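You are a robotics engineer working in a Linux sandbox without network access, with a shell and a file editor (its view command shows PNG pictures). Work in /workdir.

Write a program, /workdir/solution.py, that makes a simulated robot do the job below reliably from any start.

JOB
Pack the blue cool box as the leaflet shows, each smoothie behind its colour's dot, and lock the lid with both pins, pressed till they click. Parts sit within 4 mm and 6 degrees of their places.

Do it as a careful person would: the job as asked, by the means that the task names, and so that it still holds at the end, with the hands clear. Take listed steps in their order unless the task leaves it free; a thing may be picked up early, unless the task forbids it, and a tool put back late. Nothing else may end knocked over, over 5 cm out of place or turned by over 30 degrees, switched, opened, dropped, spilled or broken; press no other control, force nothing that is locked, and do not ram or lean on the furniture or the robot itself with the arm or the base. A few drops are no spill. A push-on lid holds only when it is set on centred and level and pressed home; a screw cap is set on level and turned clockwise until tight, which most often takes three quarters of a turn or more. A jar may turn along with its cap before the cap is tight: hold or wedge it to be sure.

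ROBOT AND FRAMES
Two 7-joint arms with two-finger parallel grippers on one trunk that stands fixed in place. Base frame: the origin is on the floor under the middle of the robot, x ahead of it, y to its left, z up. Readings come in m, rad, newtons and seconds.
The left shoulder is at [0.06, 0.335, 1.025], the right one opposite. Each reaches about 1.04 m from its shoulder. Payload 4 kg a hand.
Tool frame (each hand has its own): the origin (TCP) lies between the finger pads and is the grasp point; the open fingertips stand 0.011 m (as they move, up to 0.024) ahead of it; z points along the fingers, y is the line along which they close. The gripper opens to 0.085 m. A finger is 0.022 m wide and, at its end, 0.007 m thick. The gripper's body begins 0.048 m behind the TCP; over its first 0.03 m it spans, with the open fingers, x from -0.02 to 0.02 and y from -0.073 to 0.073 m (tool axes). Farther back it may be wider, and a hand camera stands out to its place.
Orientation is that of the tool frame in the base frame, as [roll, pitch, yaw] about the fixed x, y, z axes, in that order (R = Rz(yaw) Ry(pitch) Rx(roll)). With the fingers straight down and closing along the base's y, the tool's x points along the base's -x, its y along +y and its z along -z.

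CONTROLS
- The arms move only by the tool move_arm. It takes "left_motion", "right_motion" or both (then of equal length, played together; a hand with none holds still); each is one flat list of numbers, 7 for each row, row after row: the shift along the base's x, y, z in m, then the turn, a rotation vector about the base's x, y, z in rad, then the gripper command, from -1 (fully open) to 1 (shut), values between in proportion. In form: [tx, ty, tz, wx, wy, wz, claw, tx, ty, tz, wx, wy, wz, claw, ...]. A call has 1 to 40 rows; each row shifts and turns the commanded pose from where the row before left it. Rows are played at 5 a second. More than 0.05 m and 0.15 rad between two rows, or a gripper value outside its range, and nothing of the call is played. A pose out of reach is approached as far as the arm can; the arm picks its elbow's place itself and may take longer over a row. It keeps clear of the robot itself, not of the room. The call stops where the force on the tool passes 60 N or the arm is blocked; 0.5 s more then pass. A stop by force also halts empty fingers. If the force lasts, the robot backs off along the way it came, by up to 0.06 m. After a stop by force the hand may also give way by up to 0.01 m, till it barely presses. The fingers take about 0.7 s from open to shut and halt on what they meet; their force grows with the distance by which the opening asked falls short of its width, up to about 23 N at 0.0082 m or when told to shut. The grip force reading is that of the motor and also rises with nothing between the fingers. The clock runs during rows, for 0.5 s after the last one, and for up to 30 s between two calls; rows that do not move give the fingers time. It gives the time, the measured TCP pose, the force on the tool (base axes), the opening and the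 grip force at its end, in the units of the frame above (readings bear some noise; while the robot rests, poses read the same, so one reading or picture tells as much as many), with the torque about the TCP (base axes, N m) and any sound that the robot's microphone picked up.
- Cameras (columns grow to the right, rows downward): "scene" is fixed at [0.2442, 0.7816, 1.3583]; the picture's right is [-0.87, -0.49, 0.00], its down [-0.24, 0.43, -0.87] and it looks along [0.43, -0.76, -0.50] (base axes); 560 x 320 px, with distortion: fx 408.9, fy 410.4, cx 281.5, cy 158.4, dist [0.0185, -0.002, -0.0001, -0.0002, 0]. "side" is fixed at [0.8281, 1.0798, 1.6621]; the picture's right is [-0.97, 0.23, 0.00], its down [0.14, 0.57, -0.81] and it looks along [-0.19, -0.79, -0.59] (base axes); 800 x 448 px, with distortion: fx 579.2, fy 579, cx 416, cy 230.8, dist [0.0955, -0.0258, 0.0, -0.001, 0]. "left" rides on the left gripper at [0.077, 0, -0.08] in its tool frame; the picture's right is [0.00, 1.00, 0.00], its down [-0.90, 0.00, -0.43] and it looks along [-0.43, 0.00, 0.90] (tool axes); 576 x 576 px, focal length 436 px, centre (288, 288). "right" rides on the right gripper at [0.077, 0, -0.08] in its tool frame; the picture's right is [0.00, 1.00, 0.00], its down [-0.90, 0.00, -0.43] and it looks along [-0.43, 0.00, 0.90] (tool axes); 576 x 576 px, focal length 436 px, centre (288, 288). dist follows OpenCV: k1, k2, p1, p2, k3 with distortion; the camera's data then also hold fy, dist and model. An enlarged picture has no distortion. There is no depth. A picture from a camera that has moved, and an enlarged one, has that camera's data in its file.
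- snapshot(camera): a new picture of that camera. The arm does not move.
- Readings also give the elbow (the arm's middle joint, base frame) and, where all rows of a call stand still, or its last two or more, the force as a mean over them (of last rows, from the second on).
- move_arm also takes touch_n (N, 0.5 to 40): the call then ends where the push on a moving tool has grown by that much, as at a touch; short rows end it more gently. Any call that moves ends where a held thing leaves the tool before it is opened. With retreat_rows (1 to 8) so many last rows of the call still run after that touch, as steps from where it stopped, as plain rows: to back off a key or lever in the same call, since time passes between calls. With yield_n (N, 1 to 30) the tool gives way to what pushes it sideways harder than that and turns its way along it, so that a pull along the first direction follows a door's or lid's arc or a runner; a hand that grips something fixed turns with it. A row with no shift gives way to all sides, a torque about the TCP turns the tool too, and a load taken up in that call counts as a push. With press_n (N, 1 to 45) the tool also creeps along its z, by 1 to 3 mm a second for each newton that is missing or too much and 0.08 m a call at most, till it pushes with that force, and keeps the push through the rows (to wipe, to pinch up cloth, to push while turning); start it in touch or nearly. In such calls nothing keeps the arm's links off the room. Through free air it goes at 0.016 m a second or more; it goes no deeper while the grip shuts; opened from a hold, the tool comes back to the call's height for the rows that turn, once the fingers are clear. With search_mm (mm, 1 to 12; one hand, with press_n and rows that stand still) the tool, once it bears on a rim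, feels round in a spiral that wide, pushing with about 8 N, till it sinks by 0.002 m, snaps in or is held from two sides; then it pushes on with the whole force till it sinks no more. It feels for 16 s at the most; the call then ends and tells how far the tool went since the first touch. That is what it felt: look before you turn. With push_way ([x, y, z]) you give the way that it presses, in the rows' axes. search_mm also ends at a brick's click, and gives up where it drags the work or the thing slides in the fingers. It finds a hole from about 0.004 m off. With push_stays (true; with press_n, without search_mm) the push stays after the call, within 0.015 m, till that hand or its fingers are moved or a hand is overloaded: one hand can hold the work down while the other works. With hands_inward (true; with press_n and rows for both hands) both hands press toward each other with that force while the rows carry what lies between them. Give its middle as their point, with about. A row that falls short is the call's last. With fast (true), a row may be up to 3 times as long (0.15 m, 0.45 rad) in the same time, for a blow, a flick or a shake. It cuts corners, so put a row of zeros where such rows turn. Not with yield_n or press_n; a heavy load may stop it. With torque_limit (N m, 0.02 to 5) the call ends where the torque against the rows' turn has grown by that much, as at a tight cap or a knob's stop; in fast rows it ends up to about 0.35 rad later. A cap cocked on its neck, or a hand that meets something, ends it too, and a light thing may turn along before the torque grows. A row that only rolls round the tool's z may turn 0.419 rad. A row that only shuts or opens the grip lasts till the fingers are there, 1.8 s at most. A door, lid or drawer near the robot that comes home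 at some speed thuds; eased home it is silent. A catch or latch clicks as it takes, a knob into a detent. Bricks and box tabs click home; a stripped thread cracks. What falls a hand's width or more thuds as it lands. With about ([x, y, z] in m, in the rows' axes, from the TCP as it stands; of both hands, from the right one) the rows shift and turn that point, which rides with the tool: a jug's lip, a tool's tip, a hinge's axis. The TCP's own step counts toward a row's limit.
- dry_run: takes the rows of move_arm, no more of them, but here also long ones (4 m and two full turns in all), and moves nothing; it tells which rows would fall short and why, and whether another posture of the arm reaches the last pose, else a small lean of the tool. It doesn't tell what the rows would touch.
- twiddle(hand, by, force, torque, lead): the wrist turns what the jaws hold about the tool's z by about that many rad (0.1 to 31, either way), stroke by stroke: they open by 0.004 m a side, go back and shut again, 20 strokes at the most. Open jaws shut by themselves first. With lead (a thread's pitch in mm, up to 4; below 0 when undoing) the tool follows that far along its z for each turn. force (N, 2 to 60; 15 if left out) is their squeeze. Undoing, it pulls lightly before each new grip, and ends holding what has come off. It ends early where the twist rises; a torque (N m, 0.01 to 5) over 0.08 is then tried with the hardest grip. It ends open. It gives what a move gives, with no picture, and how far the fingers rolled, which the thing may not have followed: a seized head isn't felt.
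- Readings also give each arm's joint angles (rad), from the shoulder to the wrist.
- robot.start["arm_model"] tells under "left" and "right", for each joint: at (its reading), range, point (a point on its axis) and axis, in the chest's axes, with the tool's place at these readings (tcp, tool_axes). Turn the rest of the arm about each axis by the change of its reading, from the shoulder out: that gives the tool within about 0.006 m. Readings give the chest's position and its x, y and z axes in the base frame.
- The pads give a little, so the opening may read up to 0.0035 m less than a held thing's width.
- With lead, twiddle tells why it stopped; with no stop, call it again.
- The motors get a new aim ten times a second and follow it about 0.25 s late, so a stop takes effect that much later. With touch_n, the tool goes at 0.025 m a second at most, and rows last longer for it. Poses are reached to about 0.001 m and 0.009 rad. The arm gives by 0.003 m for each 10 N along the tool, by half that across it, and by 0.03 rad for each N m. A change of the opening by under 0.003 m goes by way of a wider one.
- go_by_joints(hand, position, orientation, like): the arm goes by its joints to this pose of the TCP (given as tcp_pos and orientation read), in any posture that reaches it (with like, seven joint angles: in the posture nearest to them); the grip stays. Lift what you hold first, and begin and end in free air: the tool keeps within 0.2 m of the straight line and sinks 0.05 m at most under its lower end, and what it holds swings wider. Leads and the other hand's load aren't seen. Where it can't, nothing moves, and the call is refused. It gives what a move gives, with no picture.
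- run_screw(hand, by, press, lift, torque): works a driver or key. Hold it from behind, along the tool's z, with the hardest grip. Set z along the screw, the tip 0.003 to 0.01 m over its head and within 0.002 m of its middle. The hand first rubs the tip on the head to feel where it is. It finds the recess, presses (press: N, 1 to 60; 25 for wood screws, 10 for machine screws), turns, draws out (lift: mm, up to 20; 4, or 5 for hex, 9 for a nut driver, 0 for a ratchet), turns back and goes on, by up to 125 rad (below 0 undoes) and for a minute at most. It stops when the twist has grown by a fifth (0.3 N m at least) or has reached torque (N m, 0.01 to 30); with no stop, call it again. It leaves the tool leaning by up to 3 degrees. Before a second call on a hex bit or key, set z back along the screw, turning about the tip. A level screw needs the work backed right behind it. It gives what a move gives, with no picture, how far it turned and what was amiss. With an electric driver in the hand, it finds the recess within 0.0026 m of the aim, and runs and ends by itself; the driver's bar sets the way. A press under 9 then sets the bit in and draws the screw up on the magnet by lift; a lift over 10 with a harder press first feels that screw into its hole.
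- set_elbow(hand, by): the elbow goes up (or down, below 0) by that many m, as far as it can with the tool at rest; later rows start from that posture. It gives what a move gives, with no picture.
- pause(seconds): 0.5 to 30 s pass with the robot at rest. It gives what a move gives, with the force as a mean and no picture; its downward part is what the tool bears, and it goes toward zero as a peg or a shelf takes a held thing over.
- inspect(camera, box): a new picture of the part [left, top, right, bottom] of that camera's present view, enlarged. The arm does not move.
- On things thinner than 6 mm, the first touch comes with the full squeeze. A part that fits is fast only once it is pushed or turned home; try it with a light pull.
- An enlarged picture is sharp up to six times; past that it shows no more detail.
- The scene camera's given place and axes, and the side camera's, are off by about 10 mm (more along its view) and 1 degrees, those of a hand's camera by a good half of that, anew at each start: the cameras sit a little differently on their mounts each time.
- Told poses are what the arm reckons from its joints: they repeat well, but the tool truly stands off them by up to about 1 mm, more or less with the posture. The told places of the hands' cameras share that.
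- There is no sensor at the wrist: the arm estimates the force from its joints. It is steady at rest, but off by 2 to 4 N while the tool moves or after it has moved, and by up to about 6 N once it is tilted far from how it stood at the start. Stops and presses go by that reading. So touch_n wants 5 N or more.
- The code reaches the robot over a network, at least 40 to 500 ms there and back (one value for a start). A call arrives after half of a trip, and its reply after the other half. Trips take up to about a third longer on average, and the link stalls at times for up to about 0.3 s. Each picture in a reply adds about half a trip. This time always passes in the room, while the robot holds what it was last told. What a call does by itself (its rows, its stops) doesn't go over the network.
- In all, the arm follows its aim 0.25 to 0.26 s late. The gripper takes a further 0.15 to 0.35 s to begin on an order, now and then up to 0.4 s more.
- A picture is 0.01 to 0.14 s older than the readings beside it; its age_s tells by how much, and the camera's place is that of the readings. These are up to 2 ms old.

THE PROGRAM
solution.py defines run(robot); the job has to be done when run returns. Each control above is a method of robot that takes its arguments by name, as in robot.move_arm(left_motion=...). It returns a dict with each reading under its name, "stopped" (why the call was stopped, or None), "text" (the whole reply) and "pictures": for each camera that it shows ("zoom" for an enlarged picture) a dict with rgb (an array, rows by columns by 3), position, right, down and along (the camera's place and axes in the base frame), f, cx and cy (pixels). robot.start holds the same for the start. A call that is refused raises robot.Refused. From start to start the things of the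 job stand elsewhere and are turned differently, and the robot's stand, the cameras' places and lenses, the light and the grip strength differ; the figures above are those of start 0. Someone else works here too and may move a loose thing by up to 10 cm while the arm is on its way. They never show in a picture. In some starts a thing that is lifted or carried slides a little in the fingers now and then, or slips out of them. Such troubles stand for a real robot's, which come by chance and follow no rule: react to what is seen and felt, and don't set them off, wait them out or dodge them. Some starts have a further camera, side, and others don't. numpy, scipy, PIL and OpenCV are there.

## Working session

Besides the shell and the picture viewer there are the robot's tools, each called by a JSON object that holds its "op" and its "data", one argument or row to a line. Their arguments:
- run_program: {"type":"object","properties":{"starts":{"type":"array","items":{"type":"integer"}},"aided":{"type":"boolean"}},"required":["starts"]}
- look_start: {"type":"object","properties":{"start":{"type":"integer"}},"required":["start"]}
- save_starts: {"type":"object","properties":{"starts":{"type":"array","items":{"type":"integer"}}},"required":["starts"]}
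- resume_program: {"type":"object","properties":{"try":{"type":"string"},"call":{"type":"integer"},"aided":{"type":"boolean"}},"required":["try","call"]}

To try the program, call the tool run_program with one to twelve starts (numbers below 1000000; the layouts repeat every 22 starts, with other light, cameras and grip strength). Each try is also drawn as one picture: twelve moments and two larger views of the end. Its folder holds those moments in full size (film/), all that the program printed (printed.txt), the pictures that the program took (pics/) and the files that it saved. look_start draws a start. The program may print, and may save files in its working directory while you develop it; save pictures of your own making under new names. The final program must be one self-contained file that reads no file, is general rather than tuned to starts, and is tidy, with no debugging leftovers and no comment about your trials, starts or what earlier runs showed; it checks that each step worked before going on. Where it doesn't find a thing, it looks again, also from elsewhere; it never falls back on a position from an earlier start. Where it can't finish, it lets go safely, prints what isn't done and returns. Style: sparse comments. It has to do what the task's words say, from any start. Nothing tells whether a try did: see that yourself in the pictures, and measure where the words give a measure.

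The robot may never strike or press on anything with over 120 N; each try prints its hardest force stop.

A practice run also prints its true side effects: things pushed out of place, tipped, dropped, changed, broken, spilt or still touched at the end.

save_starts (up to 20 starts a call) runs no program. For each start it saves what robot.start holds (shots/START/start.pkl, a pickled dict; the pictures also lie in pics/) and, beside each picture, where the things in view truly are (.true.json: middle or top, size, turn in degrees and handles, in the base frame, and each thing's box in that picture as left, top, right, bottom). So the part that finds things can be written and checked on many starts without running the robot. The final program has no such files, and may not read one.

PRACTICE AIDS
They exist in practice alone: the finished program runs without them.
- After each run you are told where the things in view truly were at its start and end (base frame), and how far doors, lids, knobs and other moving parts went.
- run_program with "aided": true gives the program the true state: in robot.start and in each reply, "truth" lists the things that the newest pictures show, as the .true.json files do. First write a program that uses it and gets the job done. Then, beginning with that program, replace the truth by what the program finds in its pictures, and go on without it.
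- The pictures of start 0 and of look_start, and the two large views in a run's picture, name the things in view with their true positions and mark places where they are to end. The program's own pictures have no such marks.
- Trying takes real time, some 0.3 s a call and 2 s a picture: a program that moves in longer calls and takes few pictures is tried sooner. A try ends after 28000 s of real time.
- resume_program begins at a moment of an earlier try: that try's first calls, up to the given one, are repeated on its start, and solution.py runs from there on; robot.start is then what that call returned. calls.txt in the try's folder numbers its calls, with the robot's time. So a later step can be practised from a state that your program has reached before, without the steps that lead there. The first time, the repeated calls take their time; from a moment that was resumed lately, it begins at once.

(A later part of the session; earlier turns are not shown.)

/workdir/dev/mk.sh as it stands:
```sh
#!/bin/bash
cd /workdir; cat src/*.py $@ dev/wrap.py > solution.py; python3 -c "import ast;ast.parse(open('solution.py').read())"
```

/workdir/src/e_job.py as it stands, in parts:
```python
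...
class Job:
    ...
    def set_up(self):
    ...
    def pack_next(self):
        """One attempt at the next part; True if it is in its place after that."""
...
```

{"op": "run_program", "data": {
  "starts": [59,60,61,62,63,64,65,66,67,68,69,70]
}}

```text
start 59: the program ran to its end; ended at 897 s after 506 calls; force stops 0; side effects: none; picture: runs/027_start59/film.png
truly, at the start (base frame, m): blue cool box middle [0.8, -0.039, 0.801], turned -90.0 degrees; short divider middle [0.576, 0.314, 0.785], turned -90.0 degrees; short divider middle [0.577, 0.178, 0.785], turned -90.0 degrees; long divider middle [0.531, 0.246, 0.785], turned -90.0 degrees; ice pack middle [0.627, 0.315, 0.799], turned 0.0 degrees; ice pack middle [0.628, 0.179, 0.799], turned 0.0 degrees; green smoothie bottle middle [0.583, -0.233, 0.799], turned -93.0 degrees; green smoothie bottle middle [0.668, -0.237, 0.799], turned -93.0 degrees; yellow smoothie bottle middle [0.579, -0.318, 0.799], turned -93.0 degrees; yellow smoothie bottle middle [0.664, -0.322, 0.799], turned -93.0 degrees; purple smoothie bottle middle [0.575, -0.403, 0.799], turned -93.0 degrees; purple smoothie bottle middle [0.659, -0.407, 0.799], turned -93.0 degrees; cool box lid middle [0.759, 0.248, 0.772], turned -90.0 degrees; locking pin middle [0.766, -0.27, 0.766], turned -93.0 degrees; locking pin middle [0.763, -0.34, 0.766], turned -93.0 degrees; yellow packing board middle [0.677, 0.247, 0.751], turned -90.0 degrees
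truly, at the end (base frame, m): blue cool box middle [0.588, -0.019, 0.801], turned -90.0 degrees; short divider middle [0.588, 0.007, 0.79], turned 0.0 degrees; short divider middle [0.588, -0.045, 0.79], turned 0.0 degrees; long divider middle [0.588, -0.019, 0.79], turned -90.0 degrees; ice pack middle [0.589, 0.075, 0.804], turned -90.0 degrees; ice pack middle [0.59, -0.114, 0.804], turned -90.0 degrees; green smoothie bottle middle [0.561, 0.035, 0.804], turned -93.0 degrees; green smoothie bottle middle [0.615, 0.034, 0.804], turned -63.0 degrees; yellow smoothie bottle middle [0.56, -0.017, 0.804], turned -93.0 degrees; yellow smoothie bottle middle [0.614, -0.018, 0.804], turned -93.0 degrees; purple smoothie bottle middle [0.562, -0.072, 0.804], turned -93.0 degrees; purple smoothie bottle middle [0.615, -0.072, 0.804], turned -93.0 degrees; cool box lid middle [0.588, -0.02, 0.881], turned -90.0 degrees; locking pin middle [0.514, -0.019, 0.867], turned -93.0 degrees; locking pin middle [0.662, -0.019, 0.867], turned -93.0 degrees
the ice pack slipped out of the left hand; looking again.
The cool box is packed and both pins have clicked.

start 60: the program ran to its end; ended at 1207 s after 587 calls; force stops 0; side effects: none; picture: runs/027_start60/film.png
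truly, at the start (base frame, m): blue cool box middle [0.786, -0.045, 0.801], turned -87.0 degrees; short divider middle [0.604, 0.329, 0.785], turned -93.0 degrees; short divider middle [0.598, 0.193, 0.785], turned -93.0 degrees; long divider middle [0.556, 0.263, 0.785], turned -93.0 degrees; ice pack middle [0.655, 0.327, 0.799], turned -3.0 degrees; ice pack middle [0.649, 0.191, 0.799], turned -3.0 degrees; green smoothie bottle middle [0.594, -0.245, 0.799], turned -88.0 degrees; green smoothie bottle middle [0.679, -0.243, 0.799], turned -88.0 degrees; yellow smoothie bottle middle [0.597, -0.33, 0.799], turned -88.0 degrees; yellow smoothie bottle middle [0.682, -0.328, 0.799], turned -88.0 degrees; purple smoothie bottle middle [0.599, -0.415, 0.799], turned -88.0 degrees; purple smoothie bottle middle [0.684, -0.413, 0.799], turned -88.0 degrees; cool box lid middle [0.784, 0.253, 0.772], turned -93.0 degrees; locking pin middle [0.78, -0.268, 0.766], turned -88.0 degrees; locking pin middle [0.782, -0.338, 0.766], turned -88.0 degrees; yellow packing board middle [0.702, 0.256, 0.751], turned -93.0 degrees
truly, at the end (base frame, m): blue cool box middle [0.581, -0.018, 0.801], turned -89.0 degrees; short divider middle [0.581, 0.008, 0.79], turned -179.0 degrees; short divider middle [0.577, 0.232, 0.763], turned -6.0 degrees; long divider middle [0.582, -0.018, 0.79], turned 91.0 degrees; ice pack middle [0.578, 0.077, 0.804], turned -89.0 degrees; ice pack middle [0.583, -0.112, 0.804], turned -89.0 degrees; green smoothie bottle middle [0.555, 0.036, 0.804], turned -87.0 degrees; green smoothie bottle middle [0.61, 0.037, 0.804], turned -58.0 degrees; yellow smoothie bottle middle [0.554, -0.017, 0.804], turned -88.0 degrees; yellow smoothie bottle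 middle [0.608, -0.017, 0.804], turned -88.0 degrees; purple smoothie bottle middle [0.556, -0.07, 0.804], turned -87.0 degrees; purple smoothie bottle middle [0.61, -0.069, 0.804], turned -87.0 degrees; cool box lid middle [0.581, -0.017, 0.881], turned -89.0 degrees; locking pin middle [0.507, -0.018, 0.867], turned -88.0 degrees; locking pin middle [0.655, -0.016, 0.867], turned -88.0 degrees
the long divider does not go in; looking again.
The cool box is packed and both pins have clicked.

start 61: the program ran to its end; ended at 1041 s after 575 calls; force stops 0; side effects: none; picture: runs/027_start61/film.png
truly, at the start (base frame, m): blue cool box middle [0.746, -0.008, 0.801], turned -89.0 degrees; short divider middle [0.599, 0.357, 0.785], turned -91.0 degrees; short divider middle [0.596, 0.221, 0.785], turned -91.0 degrees; long divider middle [0.553, 0.29, 0.785], turned -91.0 degrees; ice pack middle [0.65, 0.356, 0.799], turned -1.0 degrees; ice pack middle [0.647, 0.22, 0.799], turned -1.0 degrees; green smoothie bottle middle [0.584, -0.242, 0.799], turned -88.0 degrees; green smoothie bottle middle [0.669, -0.24, 0.799], turned -88.0 degrees; yellow smoothie bottle middle [0.587, -0.327, 0.799], turned -88.0 degrees; yellow smoothie bottle middle [0.671, -0.325, 0.799], turned -88.0 degrees; purple smoothie bottle middle [0.589, -0.412, 0.799], turned -88.0 degrees; purple smoothie bottle middle [0.674, -0.41, 0.799], turned -88.0 degrees; cool box lid middle [0.78, 0.285, 0.772], turned -91.0 degrees; locking pin middle [0.77, -0.265, 0.766], turned -88.0 degrees; locking pin middle [0.772, -0.335, 0.766], turned -88.0 degrees
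truly, at the end (base frame, m): blue cool box middle [0.588, -0.018, 0.801], turned -90.0 degrees; short divider middle [0.587, 0.008, 0.79], turned -180.0 degrees; short divider middle [0.588, -0.044, 0.79], turned 0.0 degrees; long divider middle [0.587, -0.019, 0.79], turned -89.0 degrees; ice pack middle [0.587, 0.076, 0.804], turned -89.0 degrees; ice pack middle [0.589, -0.112, 0.804], turned -89.0 degrees; green smoothie bottle middle [0.561, 0.036, 0.804], turned -88.0 degrees; green smoothie bottle middle [0.613, 0.036, 0.804], turned -59.0 degrees; yellow smoothie bottle middle [0.561, -0.017, 0.804], turned -159.0 degrees; yellow smoothie bottle middle [0.616, -0.017, 0.804], turned -88.0 degrees; purple smoothie bottle middle [0.563, -0.069, 0.804], turned -87.0 degrees; purple smoothie bottle middle [0.614, -0.072, 0.804], turned 57.0 degrees; cool box lid middle [0.588, -0.018, 0.881], turned -90.0 degrees; locking pin middle [0.514, -0.018, 0.867], turned -88.0 degrees; locking pin middle [0.662, -0.017, 0.867], turned -89.0 degrees
the ice pack slipped out of the left hand; looking again.
the yellow smoothie slipped out of the right hand; looking again.
the purple smoothie slipped out of the right hand; looking again.
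The cool box is packed and both pins have clicked.

start 62: the program ran to its end; ended at 813 s after 492 calls; force stops 0; side effects: none; picture: runs/027_start62/film.png
truly, at the start (base frame, m): blue cool box middle [0.785, -0.015, 0.801], turned -65.0 degrees; short divider middle [0.605, 0.371, 0.785], turned -88.0 degrees; short divider middle [0.61, 0.235, 0.785], turned -88.0 degrees; long divider middle [0.562, 0.302, 0.785], turned -88.0 degrees; ice pack middle [0.656, 0.373, 0.799], turned 2.0 degrees; ice pack middle [0.66, 0.237, 0.799], turned 2.0 degrees; green smoothie bottle middle [0.57, -0.27, 0.799], turned -81.0 degrees; green smoothie bottle middle [0.654, -0.257, 0.799], turned -81.0 degrees; yellow smoothie bottle middle [0.583, -0.354, 0.799], turned -81.0 degrees; yellow smoothie bottle middle [0.667, -0.341, 0.799], turned -81.0 degrees; purple smoothie bottle middle [0.597, -0.438, 0.799], turned -81.0 degrees; purple smoothie bottle middle [0.681, -0.425, 0.799], turned -81.0 degrees; cool box lid middle [0.79, 0.31, 0.772], turned -88.0 degrees; locking pin middle [0.757, -0.269, 0.766], turned -81.0 degrees; locking pin middle [0.768, -0.338, 0.766], turned -81.0 degrees; cream packing board middle [0.697, -0.339, 0.751], turned -81.0 degrees
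truly, at the end (base frame, m): blue cool box middle [0.586, -0.018, 0.801], turned -89.0 degrees; short divider middle [0.586, 0.007, 0.79], turned -179.0 degrees; short divider middle [0.586, -0.045, 0.79], turned 1.0 degrees; long divider middle [0.586, -0.019, 0.79], turned -89.0 degrees; ice pack middle [0.585, 0.075, 0.804], turned -89.0 degrees; ice pack middle [0.587, -0.112, 0.804], turned -90.0 degrees; green smoothie bottle middle [0.56, 0.035, 0.804], turned -81.0 degrees; green smoothie bottle middle [0.613, 0.035, 0.804], turned -50.0 degrees; yellow smoothie bottle middle [0.558, -0.017, 0.804], turned -79.0 degrees; yellow smoothie bottle middle [0.613, -0.017, 0.804], turned -81.0 degrees; purple smoothie bottle middle [0.561, -0.071, 0.804], turned -81.0 degrees; purple smoothie bottle middle [0.613, -0.07, 0.804], turned -79.0 degrees; cool box lid middle [0.585, -0.019, 0.881], turned -89.0 degrees; locking pin middle [0.512, -0.019, 0.867], turned -79.0 degrees; locking pin middle [0.66, -0.017, 0.867], turned -80.0 degrees
the yellow smoothie slipped out of the right hand; looking again.
The cool box is packed and both pins have clicked.

start 63: the program ran to its end; ended at 705 s after 455 calls; force stops 0; side effects: none; picture: runs/027_start63/film.png
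truly, at the start (base frame, m): blue cool box middle [0.761, -0.016, 0.801], turned -92.0 degrees; short divider middle [0.593, 0.354, 0.785], turned -83.0 degrees; short divider middle [0.609, 0.219, 0.785], turned -83.0 degrees; long divider middle [0.556, 0.281, 0.785], turned -83.0 degrees; ice pack middle [0.643, 0.36, 0.799], turned 7.0 degrees; ice pack middle [0.66, 0.225, 0.799], turned 7.0 degrees; green smoothie bottle middle [0.571, -0.236, 0.799], turned -88.0 degrees; green smoothie bottle middle [0.656, -0.234, 0.799], turned -88.0 degrees; yellow smoothie bottle middle [0.573, -0.321, 0.799], turned -88.0 degrees; yellow smoothie bottle middle [0.658, -0.319, 0.799], turned -88.0 degrees; purple smoothie bottle middle [0.575, -0.406, 0.799], turned -88.0 degrees; purple smoothie bottle middle [0.66, -0.404, 0.799], turned -88.0 degrees; cool box lid middle [0.782, 0.308, 0.772], turned -83.0 degrees; locking pin middle [0.756, -0.259, 0.766], turned -88.0 degrees; locking pin middle [0.758, -0.329, 0.766], turned -88.0 degrees; cream packing board middle [0.688, -0.321, 0.751], turned -88.0 degrees
truly, at the end (base frame, m): blue cool box middle [0.585, -0.018, 0.801], turned -90.0 degrees; short divider middle [0.584, 0.008, 0.79], turned 0.0 degrees; short divider middle [0.585, -0.044, 0.79], turned 0.0 degrees; long divider middle [0.585, -0.018, 0.79], turned -89.0 degrees; ice pack middle [0.585, 0.075, 0.804], turned -89.0 degrees; ice pack middle [0.586, -0.113, 0.804], turned -90.0 degrees; green smoothie bottle middle [0.557, 0.035, 0.804], turned -88.0 degrees; green smoothie bottle middle [0.612, 0.037, 0.804], turned -58.0 degrees; yellow smoothie bottle middle [0.557, -0.019, 0.804], turned -87.0 degrees; yellow smoothie bottle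 middle [0.613, -0.018, 0.804], turned -88.0 degrees; purple smoothie bottle middle [0.56, -0.071, 0.804], turned -88.0 degrees; purple smoothie bottle middle [0.612, -0.071, 0.804], turned -88.0 degrees; cool box lid middle [0.585, -0.019, 0.881], turned -90.0 degrees; locking pin middle [0.511, -0.019, 0.867], turned -88.0 degrees; locking pin middle [0.659, -0.018, 0.867], turned -88.0 degrees
The cool box is packed and both pins have clicked.

start 64: the program ran to its end; ended at 1267 s after 654 calls; force stops 0; side effects: none; picture: runs/027_start64/film.png
truly, at the start (base frame, m): blue cool box middle [0.765, -0.044, 0.801], turned -86.0 degrees; short divider middle [0.614, 0.36, 0.785], turned -94.0 degrees; short divider middle [0.604, 0.225, 0.785], turned -94.0 degrees; long divider middle [0.564, 0.296, 0.785], turned -94.0 degrees; ice pack middle [0.665, 0.357, 0.799], turned -4.0 degrees; ice pack middle [0.655, 0.221, 0.799], turned -4.0 degrees; green smoothie bottle middle [0.587, -0.243, 0.799], turned -89.0 degrees; green smoothie bottle middle [0.672, -0.241, 0.799], turned -89.0 degrees; yellow smoothie bottle middle [0.589, -0.328, 0.799], turned -89.0 degrees; yellow smoothie bottle middle [0.674, -0.326, 0.799], turned -89.0 degrees; purple smoothie bottle middle [0.591, -0.413, 0.799], turned -89.0 degrees; purple smoothie bottle middle [0.676, -0.411, 0.799], turned -89.0 degrees; cool box lid middle [0.792, 0.279, 0.772], turned -94.0 degrees; locking pin middle [0.773, -0.266, 0.766], turned -89.0 degrees; locking pin middle [0.774, -0.336, 0.766], turned -89.0 degrees; yellow packing board middle [0.71, 0.285, 0.751], turned -94.0 degrees
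truly, at the end (base frame, m): blue cool box middle [0.588, -0.019, 0.801], turned -90.0 degrees; short divider middle [0.587, 0.008, 0.79], turned 0.0 degrees; short divider middle [0.588, -0.046, 0.79], turned 0.0 degrees; long divider middle [0.588, -0.019, 0.79], turned 90.0 degrees; ice pack middle [0.589, 0.075, 0.804], turned -90.0 degrees; ice pack middle [0.587, -0.113, 0.804], turned -90.0 degrees; green smoothie bottle middle [0.562, 0.034, 0.804], turned -89.0 degrees; green smoothie bottle middle [0.615, 0.036, 0.804], turned -59.0 degrees; yellow smoothie bottle middle [0.562, -0.019, 0.804], turned -84.0 degrees; yellow smoothie bottle middle [0.615, -0.018, 0.804], turned -89.0 degrees; purple smoothie bottle middle [0.561, -0.072, 0.804], turned -88.0 degrees; purple smoothie bottle middle [0.614, -0.071, 0.804], turned -89.0 degrees; cool box lid middle [0.587, -0.019, 0.881], turned 90.0 degrees; locking pin middle [0.514, -0.019, 0.867], turned -72.0 degrees; locking pin middle [0.661, -0.019, 0.867], turned -89.0 degrees
the short divider slipped out of the left hand; looking again.
The cool box is packed and both pins have clicked.

start 65: the program ran to its end; ended at 1023 s after 606 calls; force stops 0; side effects: none; picture: runs/027_start65/film.png
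truly, at the start (base frame, m): blue cool box middle [0.784, -0.008, 0.801], turned -104.0 degrees; short divider middle [0.603, 0.356, 0.785], turned -86.0 degrees; short divider middle [0.611, 0.22, 0.785], turned -86.0 degrees; long divider middle [0.562, 0.285, 0.785], turned -86.0 degrees; ice pack middle [0.653, 0.359, 0.799], turned 4.0 degrees; ice pack middle [0.662, 0.223, 0.799], turned 4.0 degrees; green smoothie bottle middle [0.589, -0.261, 0.799], turned -83.0 degrees; green smoothie bottle middle [0.674, -0.251, 0.799], turned -83.0 degrees; yellow smoothie bottle middle [0.599, -0.346, 0.799], turned -83.0 degrees; yellow smoothie bottle middle [0.684, -0.336, 0.799], turned -83.0 degrees; purple smoothie bottle middle [0.609, -0.43, 0.799], turned -83.0 degrees; purple smoothie bottle middle [0.694, -0.42, 0.799], turned -83.0 degrees; cool box lid middle [0.789, 0.299, 0.772], turned -86.0 degrees; locking pin middle [0.776, -0.267, 0.766], turned -83.0 degrees; locking pin middle [0.784, -0.337, 0.766], turned -83.0 degrees
truly, at the end (base frame, m): blue cool box middle [0.585, -0.019, 0.801], turned -90.0 degrees; short divider middle [0.585, 0.006, 0.79], turned 0.0 degrees; short divider middle [0.585, -0.046, 0.79], turned 0.0 degrees; long divider middle [0.585, -0.02, 0.79], turned -90.0 degrees; ice pack middle [0.586, 0.074, 0.804], turned -90.0 degrees; ice pack middle [0.584, -0.113, 0.804], turned -90.0 degrees; green smoothie bottle middle [0.559, 0.035, 0.804], turned -83.0 degrees; green smoothie bottle middle [0.613, 0.034, 0.804], turned -54.0 degrees; yellow smoothie bottle middle [0.559, -0.019, 0.804], turned -83.0 degrees; yellow smoothie bottle middle [0.612, -0.019, 0.804], turned -83.0 degrees; purple smoothie bottle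 middle [0.56, -0.071, 0.804], turned -81.0 degrees; purple smoothie bottle middle [0.61, -0.071, 0.804], turned -82.0 degrees; cool box lid middle [0.585, -0.02, 0.881], turned -90.0 degrees; locking pin middle [0.511, -0.019, 0.867], turned -83.0 degrees; locking pin middle [0.659, -0.019, 0.867], turned -84.0 degrees
the ice pack slipped out of the left hand; looking again.
the ice pack is not seen in the hand; looking again.
the lid slipped out of the left hand; looking again.
The cool box is packed and both pins have clicked.

start 66: the program ran to its end; ended at 720 s after 457 calls; force stops 0; side effects: none; picture: runs/027_start66/film.png
truly, at the start (base frame, m): blue cool box middle [0.812, -0.005, 0.801], turned -96.0 degrees; short divider middle [0.589, 0.356, 0.785], turned -89.0 degrees; short divider middle [0.592, 0.22, 0.785], turned -89.0 degrees; long divider middle [0.546, 0.287, 0.785], turned -89.0 degrees; ice pack middle [0.64, 0.357, 0.799], turned 1.0 degrees; ice pack middle [0.643, 0.221, 0.799], turned 1.0 degrees; green smoothie bottle middle [0.583, -0.222, 0.799], turned -94.0 degrees; green smoothie bottle middle [0.668, -0.228, 0.799], turned -94.0 degrees; yellow smoothie bottle middle [0.577, -0.307, 0.799], turned -94.0 degrees; yellow smoothie bottle middle [0.662, -0.313, 0.799], turned -94.0 degrees; purple smoothie bottle middle [0.572, -0.392, 0.799], turned -94.0 degrees; purple smoothie bottle middle [0.656, -0.398, 0.799], turned -94.0 degrees; cool box lid middle [0.774, 0.292, 0.772], turned -89.0 degrees; locking pin middle [0.766, -0.263, 0.766], turned -94.0 degrees; locking pin middle [0.761, -0.333, 0.766], turned -94.0 degrees; cream packing board middle [0.692, -0.318, 0.751], turned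 -94.0 degrees
truly, at the end (base frame, m): blue cool box middle [0.589, -0.019, 0.801], turned -90.0 degrees; short divider middle [0.588, 0.007, 0.79], turned -179.0 degrees; short divider middle [0.589, -0.045, 0.79], turned 0.0 degrees; long divider middle [0.588, -0.019, 0.79], turned -90.0 degrees; ice pack middle [0.589, 0.074, 0.804], turned -90.0 degrees; ice pack middle [0.59, -0.114, 0.804], turned -90.0 degrees; green smoothie bottle middle [0.563, 0.034, 0.804], turned -94.0 degrees; green smoothie bottle middle [0.616, 0.035, 0.804], turned -64.0 degrees; yellow smoothie bottle middle [0.562, -0.018, 0.804], turned -93.0 degrees; yellow smoothie bottle middle [0.615, -0.018, 0.804], turned -94.0 degrees; purple smoothie bottle middle [0.564, -0.071, 0.804], turned -94.0 degrees; purple smoothie bottle middle [0.616, -0.071, 0.804], turned -94.0 degrees; cool box lid middle [0.589, -0.019, 0.881], turned -90.0 degrees; locking pin middle [0.515, -0.019, 0.867], turned -94.0 degrees; locking pin middle [0.663, -0.018, 0.867], turned -94.0 degrees
The cool box is packed and both pins have clicked.

start 67: the program ran to its end; ended at 689 s after 457 calls; force stops 0; side effects: none; picture: runs/027_start67/film.png
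truly, at the start (base frame, m): blue cool box middle [0.818, -0.033, 0.801], turned -93.0 degrees; short divider middle [0.598, 0.343, 0.785], turned -94.0 degrees; short divider middle [0.589, 0.207, 0.785], turned -94.0 degrees; long divider middle [0.548, 0.278, 0.785], turned -94.0 degrees; ice pack middle [0.649, 0.34, 0.799], turned -4.0 degrees; ice pack middle [0.639, 0.204, 0.799], turned -4.0 degrees; green smoothie bottle middle [0.573, -0.25, 0.799], turned -84.0 degrees; green smoothie bottle middle [0.657, -0.241, 0.799], turned -84.0 degrees; yellow smoothie bottle middle [0.582, -0.334, 0.799], turned -84.0 degrees; yellow smoothie bottle middle [0.666, -0.325, 0.799], turned -84.0 degrees; purple smoothie bottle middle [0.591, -0.419, 0.799], turned -84.0 degrees; purple smoothie bottle middle [0.675, -0.41, 0.799], turned -84.0 degrees; cool box lid middle [0.776, 0.263, 0.772], turned -94.0 degrees; locking pin middle [0.76, -0.258, 0.766], turned -84.0 degrees; locking pin middle [0.767, -0.328, 0.766], turned -84.0 degrees; yellow packing board middle [0.694, 0.268, 0.751], turned -94.0 degrees
truly, at the end (base frame, m): blue cool box middle [0.589, -0.019, 0.801], turned -90.0 degrees; short divider middle [0.589, 0.008, 0.79], turned -180.0 degrees; short divider middle [0.589, -0.044, 0.79], turned 0.0 degrees; long divider middle [0.589, -0.017, 0.79], turned -90.0 degrees; ice pack middle [0.589, 0.074, 0.804], turned -90.0 degrees; ice pack middle [0.589, -0.113, 0.804], turned -90.0 degrees; green smoothie bottle middle [0.562, 0.035, 0.804], turned -84.0 degrees; green smoothie bottle middle [0.615, 0.035, 0.804], turned -54.0 degrees; yellow smoothie bottle middle [0.563, -0.019, 0.804], turned -84.0 degrees; yellow smoothie bottle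 middle [0.616, -0.019, 0.804], turned -85.0 degrees; purple smoothie bottle middle [0.565, -0.072, 0.804], turned -84.0 degrees; purple smoothie bottle middle [0.615, -0.071, 0.804], turned -84.0 degrees; cool box lid middle [0.589, -0.019, 0.881], turned -90.0 degrees; locking pin middle [0.515, -0.018, 0.867], turned -84.0 degrees; locking pin middle [0.662, -0.018, 0.867], turned -83.0 degrees
The cool box is packed and both pins have clicked.

start 68: the program ran to its end; ended at 757 s after 482 calls; force stops 0; side effects: none; picture: runs/027_start68/film.png
truly, at the start (base frame, m): blue cool box middle [0.808, -0.024, 0.801], turned -89.0 degrees; short divider middle [0.592, 0.34, 0.785], turned -95.0 degrees; short divider middle [0.582, 0.204, 0.785], turned -95.0 degrees; long divider middle [0.542, 0.275, 0.785], turned -95.0 degrees; ice pack middle [0.643, 0.336, 0.799], turned -5.0 degrees; ice pack middle [0.632, 0.2, 0.799], turned -5.0 degrees; green smoothie bottle middle [0.579, -0.252, 0.799], turned -84.0 degrees; green smoothie bottle middle [0.663, -0.243, 0.799], turned -84.0 degrees; yellow smoothie bottle middle [0.589, -0.337, 0.799], turned -84.0 degrees; yellow smoothie bottle middle [0.673, -0.327, 0.799], turned -84.0 degrees; purple smoothie bottle middle [0.598, -0.421, 0.799], turned -84.0 degrees; purple smoothie bottle middle [0.682, -0.412, 0.799], turned -84.0 degrees; cool box lid middle [0.769, 0.257, 0.772], turned -95.0 degrees; locking pin middle [0.766, -0.26, 0.766], turned -84.0 degrees; locking pin middle [0.774, -0.329, 0.766], turned -84.0 degrees; yellow packing board middle [0.688, 0.264, 0.751], turned -95.0 degrees
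truly, at the end (base frame, m): blue cool box middle [0.588, -0.021, 0.801], turned -90.0 degrees; short divider middle [0.588, 0.005, 0.79], turned 179.0 degrees; short divider middle [0.588, -0.047, 0.79], turned -1.0 degrees; long divider middle [0.588, -0.021, 0.79], turned -90.0 degrees; ice pack middle [0.588, 0.073, 0.804], turned -90.0 degrees; ice pack middle [0.587, -0.116, 0.804], turned -90.0 degrees; green smoothie bottle middle [0.561, 0.033, 0.804], turned -85.0 degrees; green smoothie bottle middle [0.613, 0.031, 0.804], turned -54.0 degrees; yellow smoothie bottle middle [0.562, -0.021, 0.804], turned -84.0 degrees; yellow smoothie bottle middle [0.614, -0.021, 0.804], turned -84.0 degrees; purple smoothie bottle middle [0.562, -0.073, 0.804], turned -83.0 degrees; purple smoothie bottle middle [0.615, -0.073, 0.804], turned -83.0 degrees; cool box lid middle [0.587, -0.022, 0.881], turned -90.0 degrees; locking pin middle [0.514, -0.021, 0.867], turned -84.0 degrees; locking pin middle [0.661, -0.022, 0.867], turned -84.0 degrees
the box is not where it was; looking again.
The cool box is packed and both pins have clicked.

start 69: the program ran to its end; ended at 837 s after 524 calls; force stops 0; side effects: none; picture: runs/027_start69/film.png
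truly, at the start (base frame, m): blue cool box middle [0.784, 0.002, 0.801], turned -95.0 degrees; short divider middle [0.608, 0.361, 0.785], turned -91.0 degrees; short divider middle [0.605, 0.225, 0.785], turned -91.0 degrees; long divider middle [0.561, 0.294, 0.785], turned -91.0 degrees; ice pack middle [0.659, 0.359, 0.799], turned -1.0 degrees; ice pack middle [0.655, 0.223, 0.799], turned -1.0 degrees; green smoothie bottle middle [0.588, -0.224, 0.799], turned -93.0 degrees; green smoothie bottle middle [0.673, -0.228, 0.799], turned -93.0 degrees; yellow smoothie bottle middle [0.584, -0.309, 0.799], turned -93.0 degrees; yellow smoothie bottle middle [0.669, -0.313, 0.799], turned -93.0 degrees; purple smoothie bottle middle [0.58, -0.394, 0.799], turned -93.0 degrees; purple smoothie bottle middle [0.665, -0.398, 0.799], turned -93.0 degrees; cool box lid middle [0.789, 0.288, 0.772], turned -91.0 degrees; locking pin middle [0.772, -0.261, 0.766], turned -93.0 degrees; locking pin middle [0.768, -0.33, 0.766], turned -93.0 degrees; cream packing board middle [0.699, -0.317, 0.751], turned -93.0 degrees
truly, at the end (base frame, m): blue cool box middle [0.588, -0.02, 0.801], turned -90.0 degrees; short divider middle [0.588, 0.006, 0.79], turned -180.0 degrees; short divider middle [0.589, -0.046, 0.79], turned 0.0 degrees; long divider middle [0.589, -0.02, 0.79], turned -90.0 degrees; ice pack middle [0.587, 0.075, 0.804], turned -90.0 degrees; ice pack middle [0.589, -0.115, 0.804], turned -90.0 degrees; green smoothie bottle middle [0.562, 0.033, 0.804], turned -93.0 degrees; green smoothie bottle middle [0.614, 0.033, 0.804], turned -63.0 degrees; yellow smoothie bottle middle [0.56, -0.018, 0.804], turned -95.0 degrees; yellow smoothie bottle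 middle [0.614, -0.02, 0.804], turned -103.0 degrees; purple smoothie bottle middle [0.563, -0.072, 0.804], turned -101.0 degrees; purple smoothie bottle middle [0.614, -0.073, 0.804], turned -93.0 degrees; cool box lid middle [0.588, -0.02, 0.881], turned -90.0 degrees; locking pin middle [0.514, -0.02, 0.867], turned -92.0 degrees; locking pin middle [0.662, -0.02, 0.867], turned -93.0 degrees
the yellow smoothie slipped out of the right hand; looking again.
the purple smoothie slipped out of the right hand; looking again.
The cool box is packed and both pins have clicked.

start 70: the program ran to its end; ended at 868 s after 545 calls; force stops 0; side effects: none; picture: runs/027_start70/film.png
truly, at the start (base frame, m): blue cool box middle [0.79, -0.024, 0.801], turned -89.0 degrees; short divider middle [0.585, 0.326, 0.785], turned -92.0 degrees; short divider middle [0.581, 0.19, 0.785], turned -92.0 degrees; long divider middle [0.538, 0.26, 0.785], turned -92.0 degrees; ice pack middle [0.636, 0.325, 0.799], turned -2.0 degrees; ice pack middle [0.631, 0.189, 0.799], turned -2.0 degrees; green smoothie bottle middle [0.595, -0.241, 0.799], turned -88.0 degrees; green smoothie bottle middle [0.679, -0.238, 0.799], turned -88.0 degrees; yellow smoothie bottle middle [0.598, -0.326, 0.799], turned -88.0 degrees; yellow smoothie bottle middle [0.683, -0.323, 0.799], turned -88.0 degrees; purple smoothie bottle middle [0.601, -0.411, 0.799], turned -88.0 degrees; purple smoothie bottle middle [0.686, -0.408, 0.799], turned -88.0 degrees; cool box lid middle [0.765, 0.252, 0.772], turned -92.0 degrees; locking pin middle [0.781, -0.262, 0.766], turned -88.0 degrees; locking pin middle [0.783, -0.332, 0.766], turned -88.0 degrees; yellow packing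 board middle [0.684, 0.255, 0.751], turned -92.0 degrees
truly, at the end (base frame, m): blue cool box middle [0.587, -0.021, 0.801], turned -90.0 degrees; short divider middle [0.587, 0.005, 0.79], turned -1.0 degrees; short divider middle [0.587, -0.047, 0.79], turned 180.0 degrees; long divider middle [0.587, -0.021, 0.79], turned -90.0 degrees; ice pack middle [0.588, 0.073, 0.804], turned -90.0 degrees; ice pack middle [0.589, -0.114, 0.804], turned -90.0 degrees; green smoothie bottle middle [0.561, 0.033, 0.804], turned -88.0 degrees; green smoothie bottle middle [0.613, 0.032, 0.804], turned -58.0 degrees; yellow smoothie bottle middle [0.56, -0.02, 0.804], turned -88.0 degrees; yellow smoothie bottle middle [0.615, -0.019, 0.804], turned -78.0 degrees; purple smoothie bottle middle [0.56, -0.072, 0.804], turned -85.0 degrees; purple smoothie bottle middle [0.613, -0.074, 0.804], turned -83.0 degrees; cool box lid middle [0.587, -0.02, 0.881], turned -90.0 degrees; locking pin middle [0.513, -0.021, 0.867], turned -79.0 degrees; locking pin middle [0.661, -0.02, 0.867], turned -88.0 degrees
the yellow smoothie slipped out of the right hand; looking again.
The cool box is packed and both pins have clicked.
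```

```bash
cd /workdir; cat dev/mp.py; ls runs/027_start60/pics | grep png | head -75 | tr '\n' ' '; echo; sed -n 60,250p runs/027_start60/calls.txt | awk '{printf "%s:%s:%s ", $1,$2,substr($4,1,4)}'
```

```text
# mp.py cols scale RUN n n n : montage of raw pics by number
from u import *
import sys,glob
ims=[]
for n in sys.argv[4:]:
    f=glob.glob(f'/workdir/runs/{sys.argv[3]}/pics/{int(n):03d}_*.png')[0]
    im=cv2.resize((255*(cv2.imread(f)/255)**.8).astype(np.uint8),(576,576)); cv2.putText(im,f.split('/')[-1],(4,24),0,.9,(0,255,255),2); ims.append(im)
mont(ims,int(sys.argv[1]),sc=float(sys.argv[2]))
000_left.png 000_right.png 000_scene.png 000_side.png 011_left.png 015_left.png 020_left.png 025_left.png 037_left.png 040_left.png 044_left.png 049_left.png 052_zoom.png 058_right.png 061_right.png 067_right.png 070_zoom.png 071_zoom.png 072_zoom.png 076_left.png 080_left.png 083_left.png 087_left.png 095_left.png 097_zoom.png 108_left.png 111_left.png 112_zoom.png 117_left.png 125_left.png 126_zoom.png 136_left.png 140_left.png 141_zoom.png 144_left.png 153_left.png 154_zoom.png 158_left.png 159_zoom.png 171_left.png 172_zoom.png 183_left.png 184_zoom.png 196_left.png 197_zoom.png 208_left.png 209_zoom.png 221_left.png 222_zoom.png 235_right.png 245_right.png 250_left.png 251_zoom.png 268_right.png 271_left.png 274_left.png 275_zoom.png 278_left.png 282_left.png 286_left.png 290_left.png 298_left.png 299_zoom.png 309_left.png 312_left.png 313_zoom.png 316_left.png 324_left.png 325_zoom.png 334_left.png 337_left.png 338_zoom.png 342_left.png 349_left.png 350_zoom.png 
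60:112.6:snap 61:113.2:dry_ 62:117.4:move 63:117.7:snap 64:118.3:dry_ 65:122.4:move 66:122.8:snap 67:131.7:dry_ 68:133.7:move 69:134.1:snap 70:136.7:move 71:137.8:move 72:140.7:move 73:142.6:move 74:143.0:dry_ 75:147.8:move 76:148.4:snap 77:148.9:insp 78:150.5:move 79:151.6:move 80:157.3:move 81:159.2:move 82:161.5:move 83:163.8:move 84:164.2:dry_ 85:166.8:move 86:167.1:snap 87:167.7:dry_ 88:170.9:move 89:171.4:snap 90:172.0:insp 91:173.9:set_ 92:174.4:dry_ 93:178.0:move 94:178.4:snap 95:180.7:move 96:181.8:move 97:184.5:move 98:186.2:move 99:186.5:dry_ 100:191.1:move 101:191.4:snap 102:192.0:insp 103:193.7:move 104:194.8:move 105:200.6:move 106:202.7:move 107:205.2:move 108:207.6:move 109:208.0:dry_ 110:210.6:move 111:211.1:snap 112:211.7:dry_ 113:214.8:move 114:215.2:snap 115:215.8:insp 116:216.4:dry_ 117:221.4:move 118:221.8:snap 119:224.3:move 120:225.5:move 121:228.2:move 122:230.2:move 123:232.3:move 124:232.7:dry_ 125:236.7:move 126:237.1:snap 127:237.8:insp 128:241.3:dry_ 129:243.2:move 130:243.6:snap 131:244.2:insp 132:248.4:move 133:249.5:move 134:254.7:move 135:264.1:move 136:265.2:move 137:266.7:move 138:269.0:move 139:269.4:dry_ 140:271.3:move 141:271.7:snap 142:272.3:insp 143:276.8:move 144:277.9:move 145:283.1:move 146:292.0:move 147:293.1:move 148:294.6:move 149:296.9:move 150:297.4:dry_ 151:299.3:move 152:299.6:snap 153:300.3:insp 154:304.3:move 155:305.4:move 156:310.6:move 157:328.1:move 158:329.3:move 159:330.9:move 160:333.3:move 161:333.7:dry_ 162:335.5:move 163:336.0:snap 164:336.6:insp 165:340.5:move 166:341.6:move 167:346.8:move 168:355.7:move 169:356.8:move 170:358.4:move 171:360.6:move 172:361.0:dry_ 173:362.9:move 174:363.3:snap 175:363.8:insp 176:368.3:move 177:369.4:move 178:374.7:move 179:383.7:move 180:384.9:move 181:386.4:move 182:388.7:move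 183:389.2:dry_ 184:391.2:move 185:391.6:snap 186:392.2:insp 187:396.9:move 188:398.1:move 189:403.4:move 190:414.5:move 191:415.6:move 192:417.2:move 193:419.8:move 194:420.3:dry_ 195:424.9:move 196:425.4:dry_ 197:430.0:move 198:430.4:snap 199:432.4:move 200:433.5:move 201:435.8:move 202:437.7:move 203:439.0:move 204:441.1:move 205:442.3:move 206:444.1:move 207:444.6:snap 208:445.2:dry_ 209:450.2:move 210:450.6:dry_ 211:455.2:move 212:455.6:snap 213:456.2:insp 214:460.3:move 215:461.5:move 216:466.4:move 217:470.6:move 218:471.7:move 219:473.3:move 220:475.8:move 221:477.1:move 222:477.5:dry_ 223:481.6:move 224:484.6:move 225:486.3:move 226:488.2:move 227:490.3:move 228:490.7:snap 229:491.3:dry_ 230:494.4:move 231:494.8:snap 232:495.4:dry_ 233:498.5:move 234:498.9:snap 235:499.4:insp 236:500.2:dry_ 237:503.4:move 238:503.8:snap 239:505.6:set_ 240:506.0:dry_ 241:510.1:move 242:510.6:snap 243:511.2:dry_ 244:515.4:move 245:515.8:snap 246:546.4:dry_ 247:552.8:move 248:553.2:snap 249:555.6:move 250:556.9:move 
```

View /workdir/runs/027_start60/film.png

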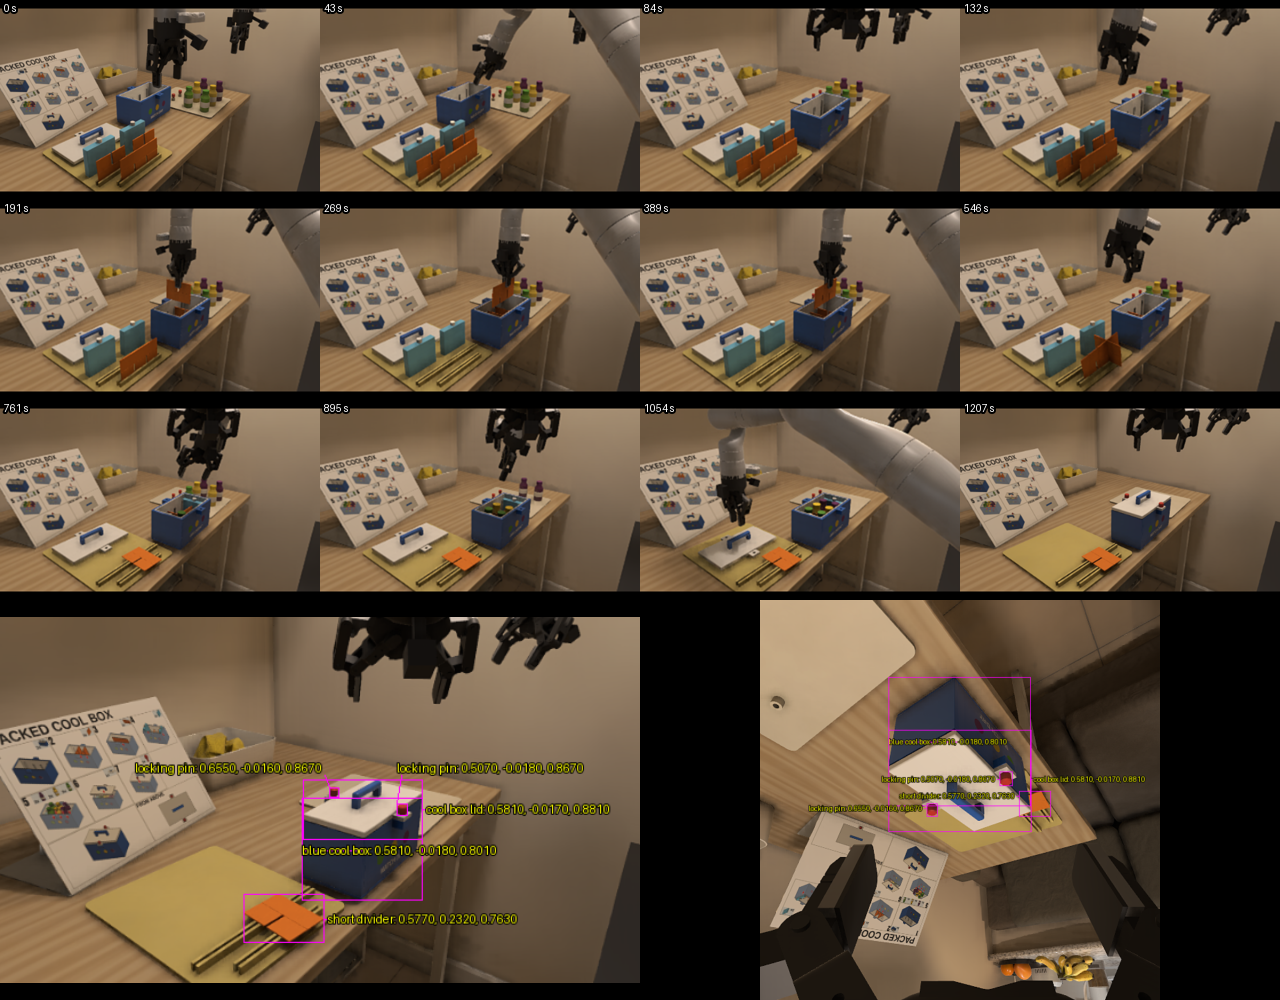

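```bash
cd /workdir/dev && python3 mp.py 4 0.62 027_start60 153 154 158 159 171 172 183 184 221 222 250 251
```

```text
(no output)
```

View /workdir/dev/a.png

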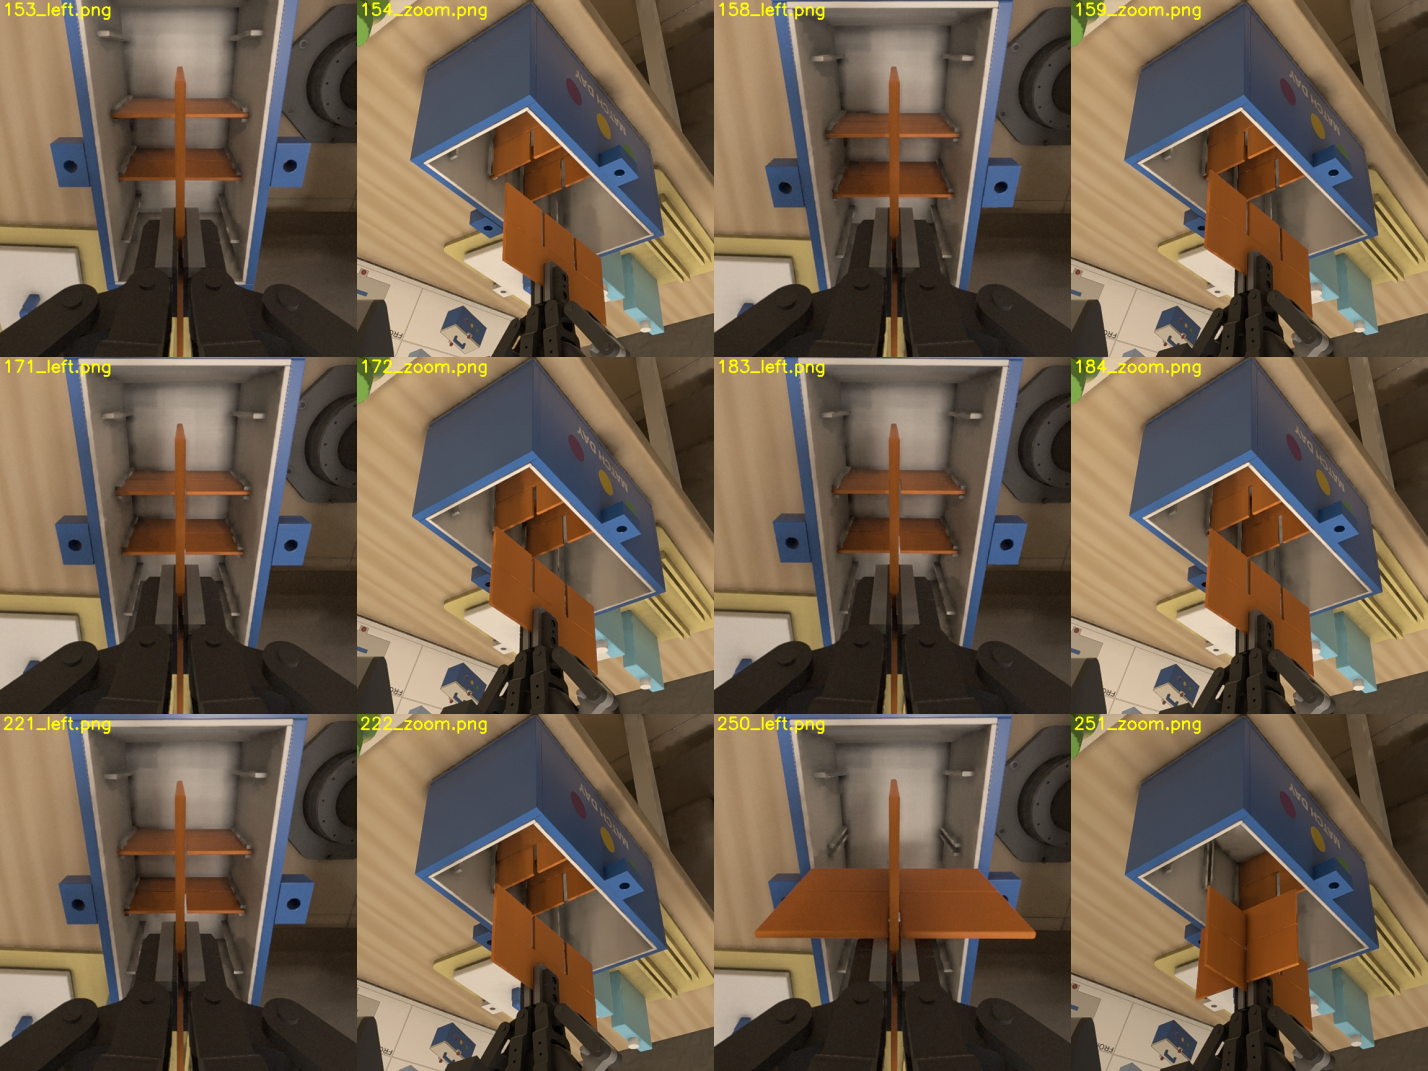

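```bash
cd /workdir && cat > dev/first.py <<'EOF'

def _do(self):
    self.set_up()
    while len(self.packed)<UPTO:
        if not any(self.pack_next() for _ in range(TRIES)): return print('SKIPPED')
Job.do=_do
EOF
echo "UPTO=3;TRIES=1" > dev/p4.py; dev/mk.sh dev/p4.py dev/first.py; cat runs/027_start60/pics/172_zoom.json | head -c 900
```

```text
{"position": [0.3576, -0.344, 1.1524], "right": [-0.8194, 0.5732, -0.0003], "down": [0.3261, 0.4665, 0.8222], "along": [0.4715, 0.6736, -0.5692], "f": 877.1, "cx": 300.1, "cy": 354.5, "age_s": 0.024}
```

{"op": "run_program", "data": {
  "starts": [60],
  "aided": true
}}

```text
start 60: the program ran to its end; ended at 263 s after 140 calls; force stops 0; side effects: none; picture: runs/028_start60/film.png
truly, at the start (base frame, m): blue cool box middle [0.786, -0.045, 0.801], turned -87.0 degrees; short divider middle [0.604, 0.329, 0.785], turned -93.0 degrees; short divider middle [0.598, 0.193, 0.785], turned -93.0 degrees; long divider middle [0.556, 0.263, 0.785], turned -93.0 degrees; ice pack middle [0.655, 0.327, 0.799], turned -3.0 degrees; ice pack middle [0.649, 0.191, 0.799], turned -3.0 degrees; green smoothie bottle middle [0.594, -0.245, 0.799], turned -88.0 degrees; green smoothie bottle middle [0.679, -0.243, 0.799], turned -88.0 degrees; yellow smoothie bottle middle [0.597, -0.33, 0.799], turned -88.0 degrees; yellow smoothie bottle middle [0.682, -0.328, 0.799], turned -88.0 degrees; purple smoothie bottle middle [0.599, -0.415, 0.799], turned -88.0 degrees; purple smoothie bottle middle [0.684, -0.413, 0.799], turned -88.0 degrees; cool box lid middle [0.784, 0.253, 0.772], turned -93.0 degrees; locking pin middle [0.78, -0.268, 0.766], turned -88.0 degrees; locking pin middle [0.782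, -0.338, 0.766], turned -88.0 degrees; yellow packing board middle [0.702, 0.256, 0.751], turned -93.0 degrees
truly, at the end (base frame, m): blue cool box middle [0.584, -0.02, 0.801], turned -90.0 degrees; short divider middle [0.584, 0.006, 0.79], turned -180.0 degrees; short divider middle [0.584, -0.046, 0.79], turned 0.0 degrees; long divider middle [0.583, -0.021, 0.79], turned -90.0 degrees; ice pack middle [0.655, 0.327, 0.799], turned -3.0 degrees; ice pack middle [0.649, 0.191, 0.799], turned -3.0 degrees; green smoothie bottle middle [0.594, -0.245, 0.799], turned -88.0 degrees; green smoothie bottle middle [0.679, -0.243, 0.799], turned -88.0 degrees; yellow smoothie bottle middle [0.597, -0.33, 0.799], turned -88.0 degrees; yellow smoothie bottle middle [0.682, -0.328, 0.799], turned -88.0 degrees; purple smoothie bottle middle [0.599, -0.415, 0.799], turned -88.0 degrees; purple smoothie bottle middle [0.684, -0.413, 0.799], turned -88.0 degrees; cool box lid middle [0.784, 0.252, 0.772], turned -93.0 degrees; locking pin middle [0.78, -0.268, 0.766], turned -88.0 degrees; locking pin middle [0.782, -0.338, 0.766], turned -88.0 degrees; yellow packing board middle [0.702, 0.256, 0.751], turned -93.0 degrees
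                                                                                                                                                                                                                                                                                                                                                                                                                                                                                                                                                                                                                                                                                                                                                                                                                                                                                                                                                                                                                                                                                                                                                                                                                                                                                                                                                                                                                                                                                                                                                                                                                                                                                                                                                                                                                                                                                                                                                                                                                                                                                                                                                                                                                                                                                                                                                                                                                                                                                                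                                                                                                end
```

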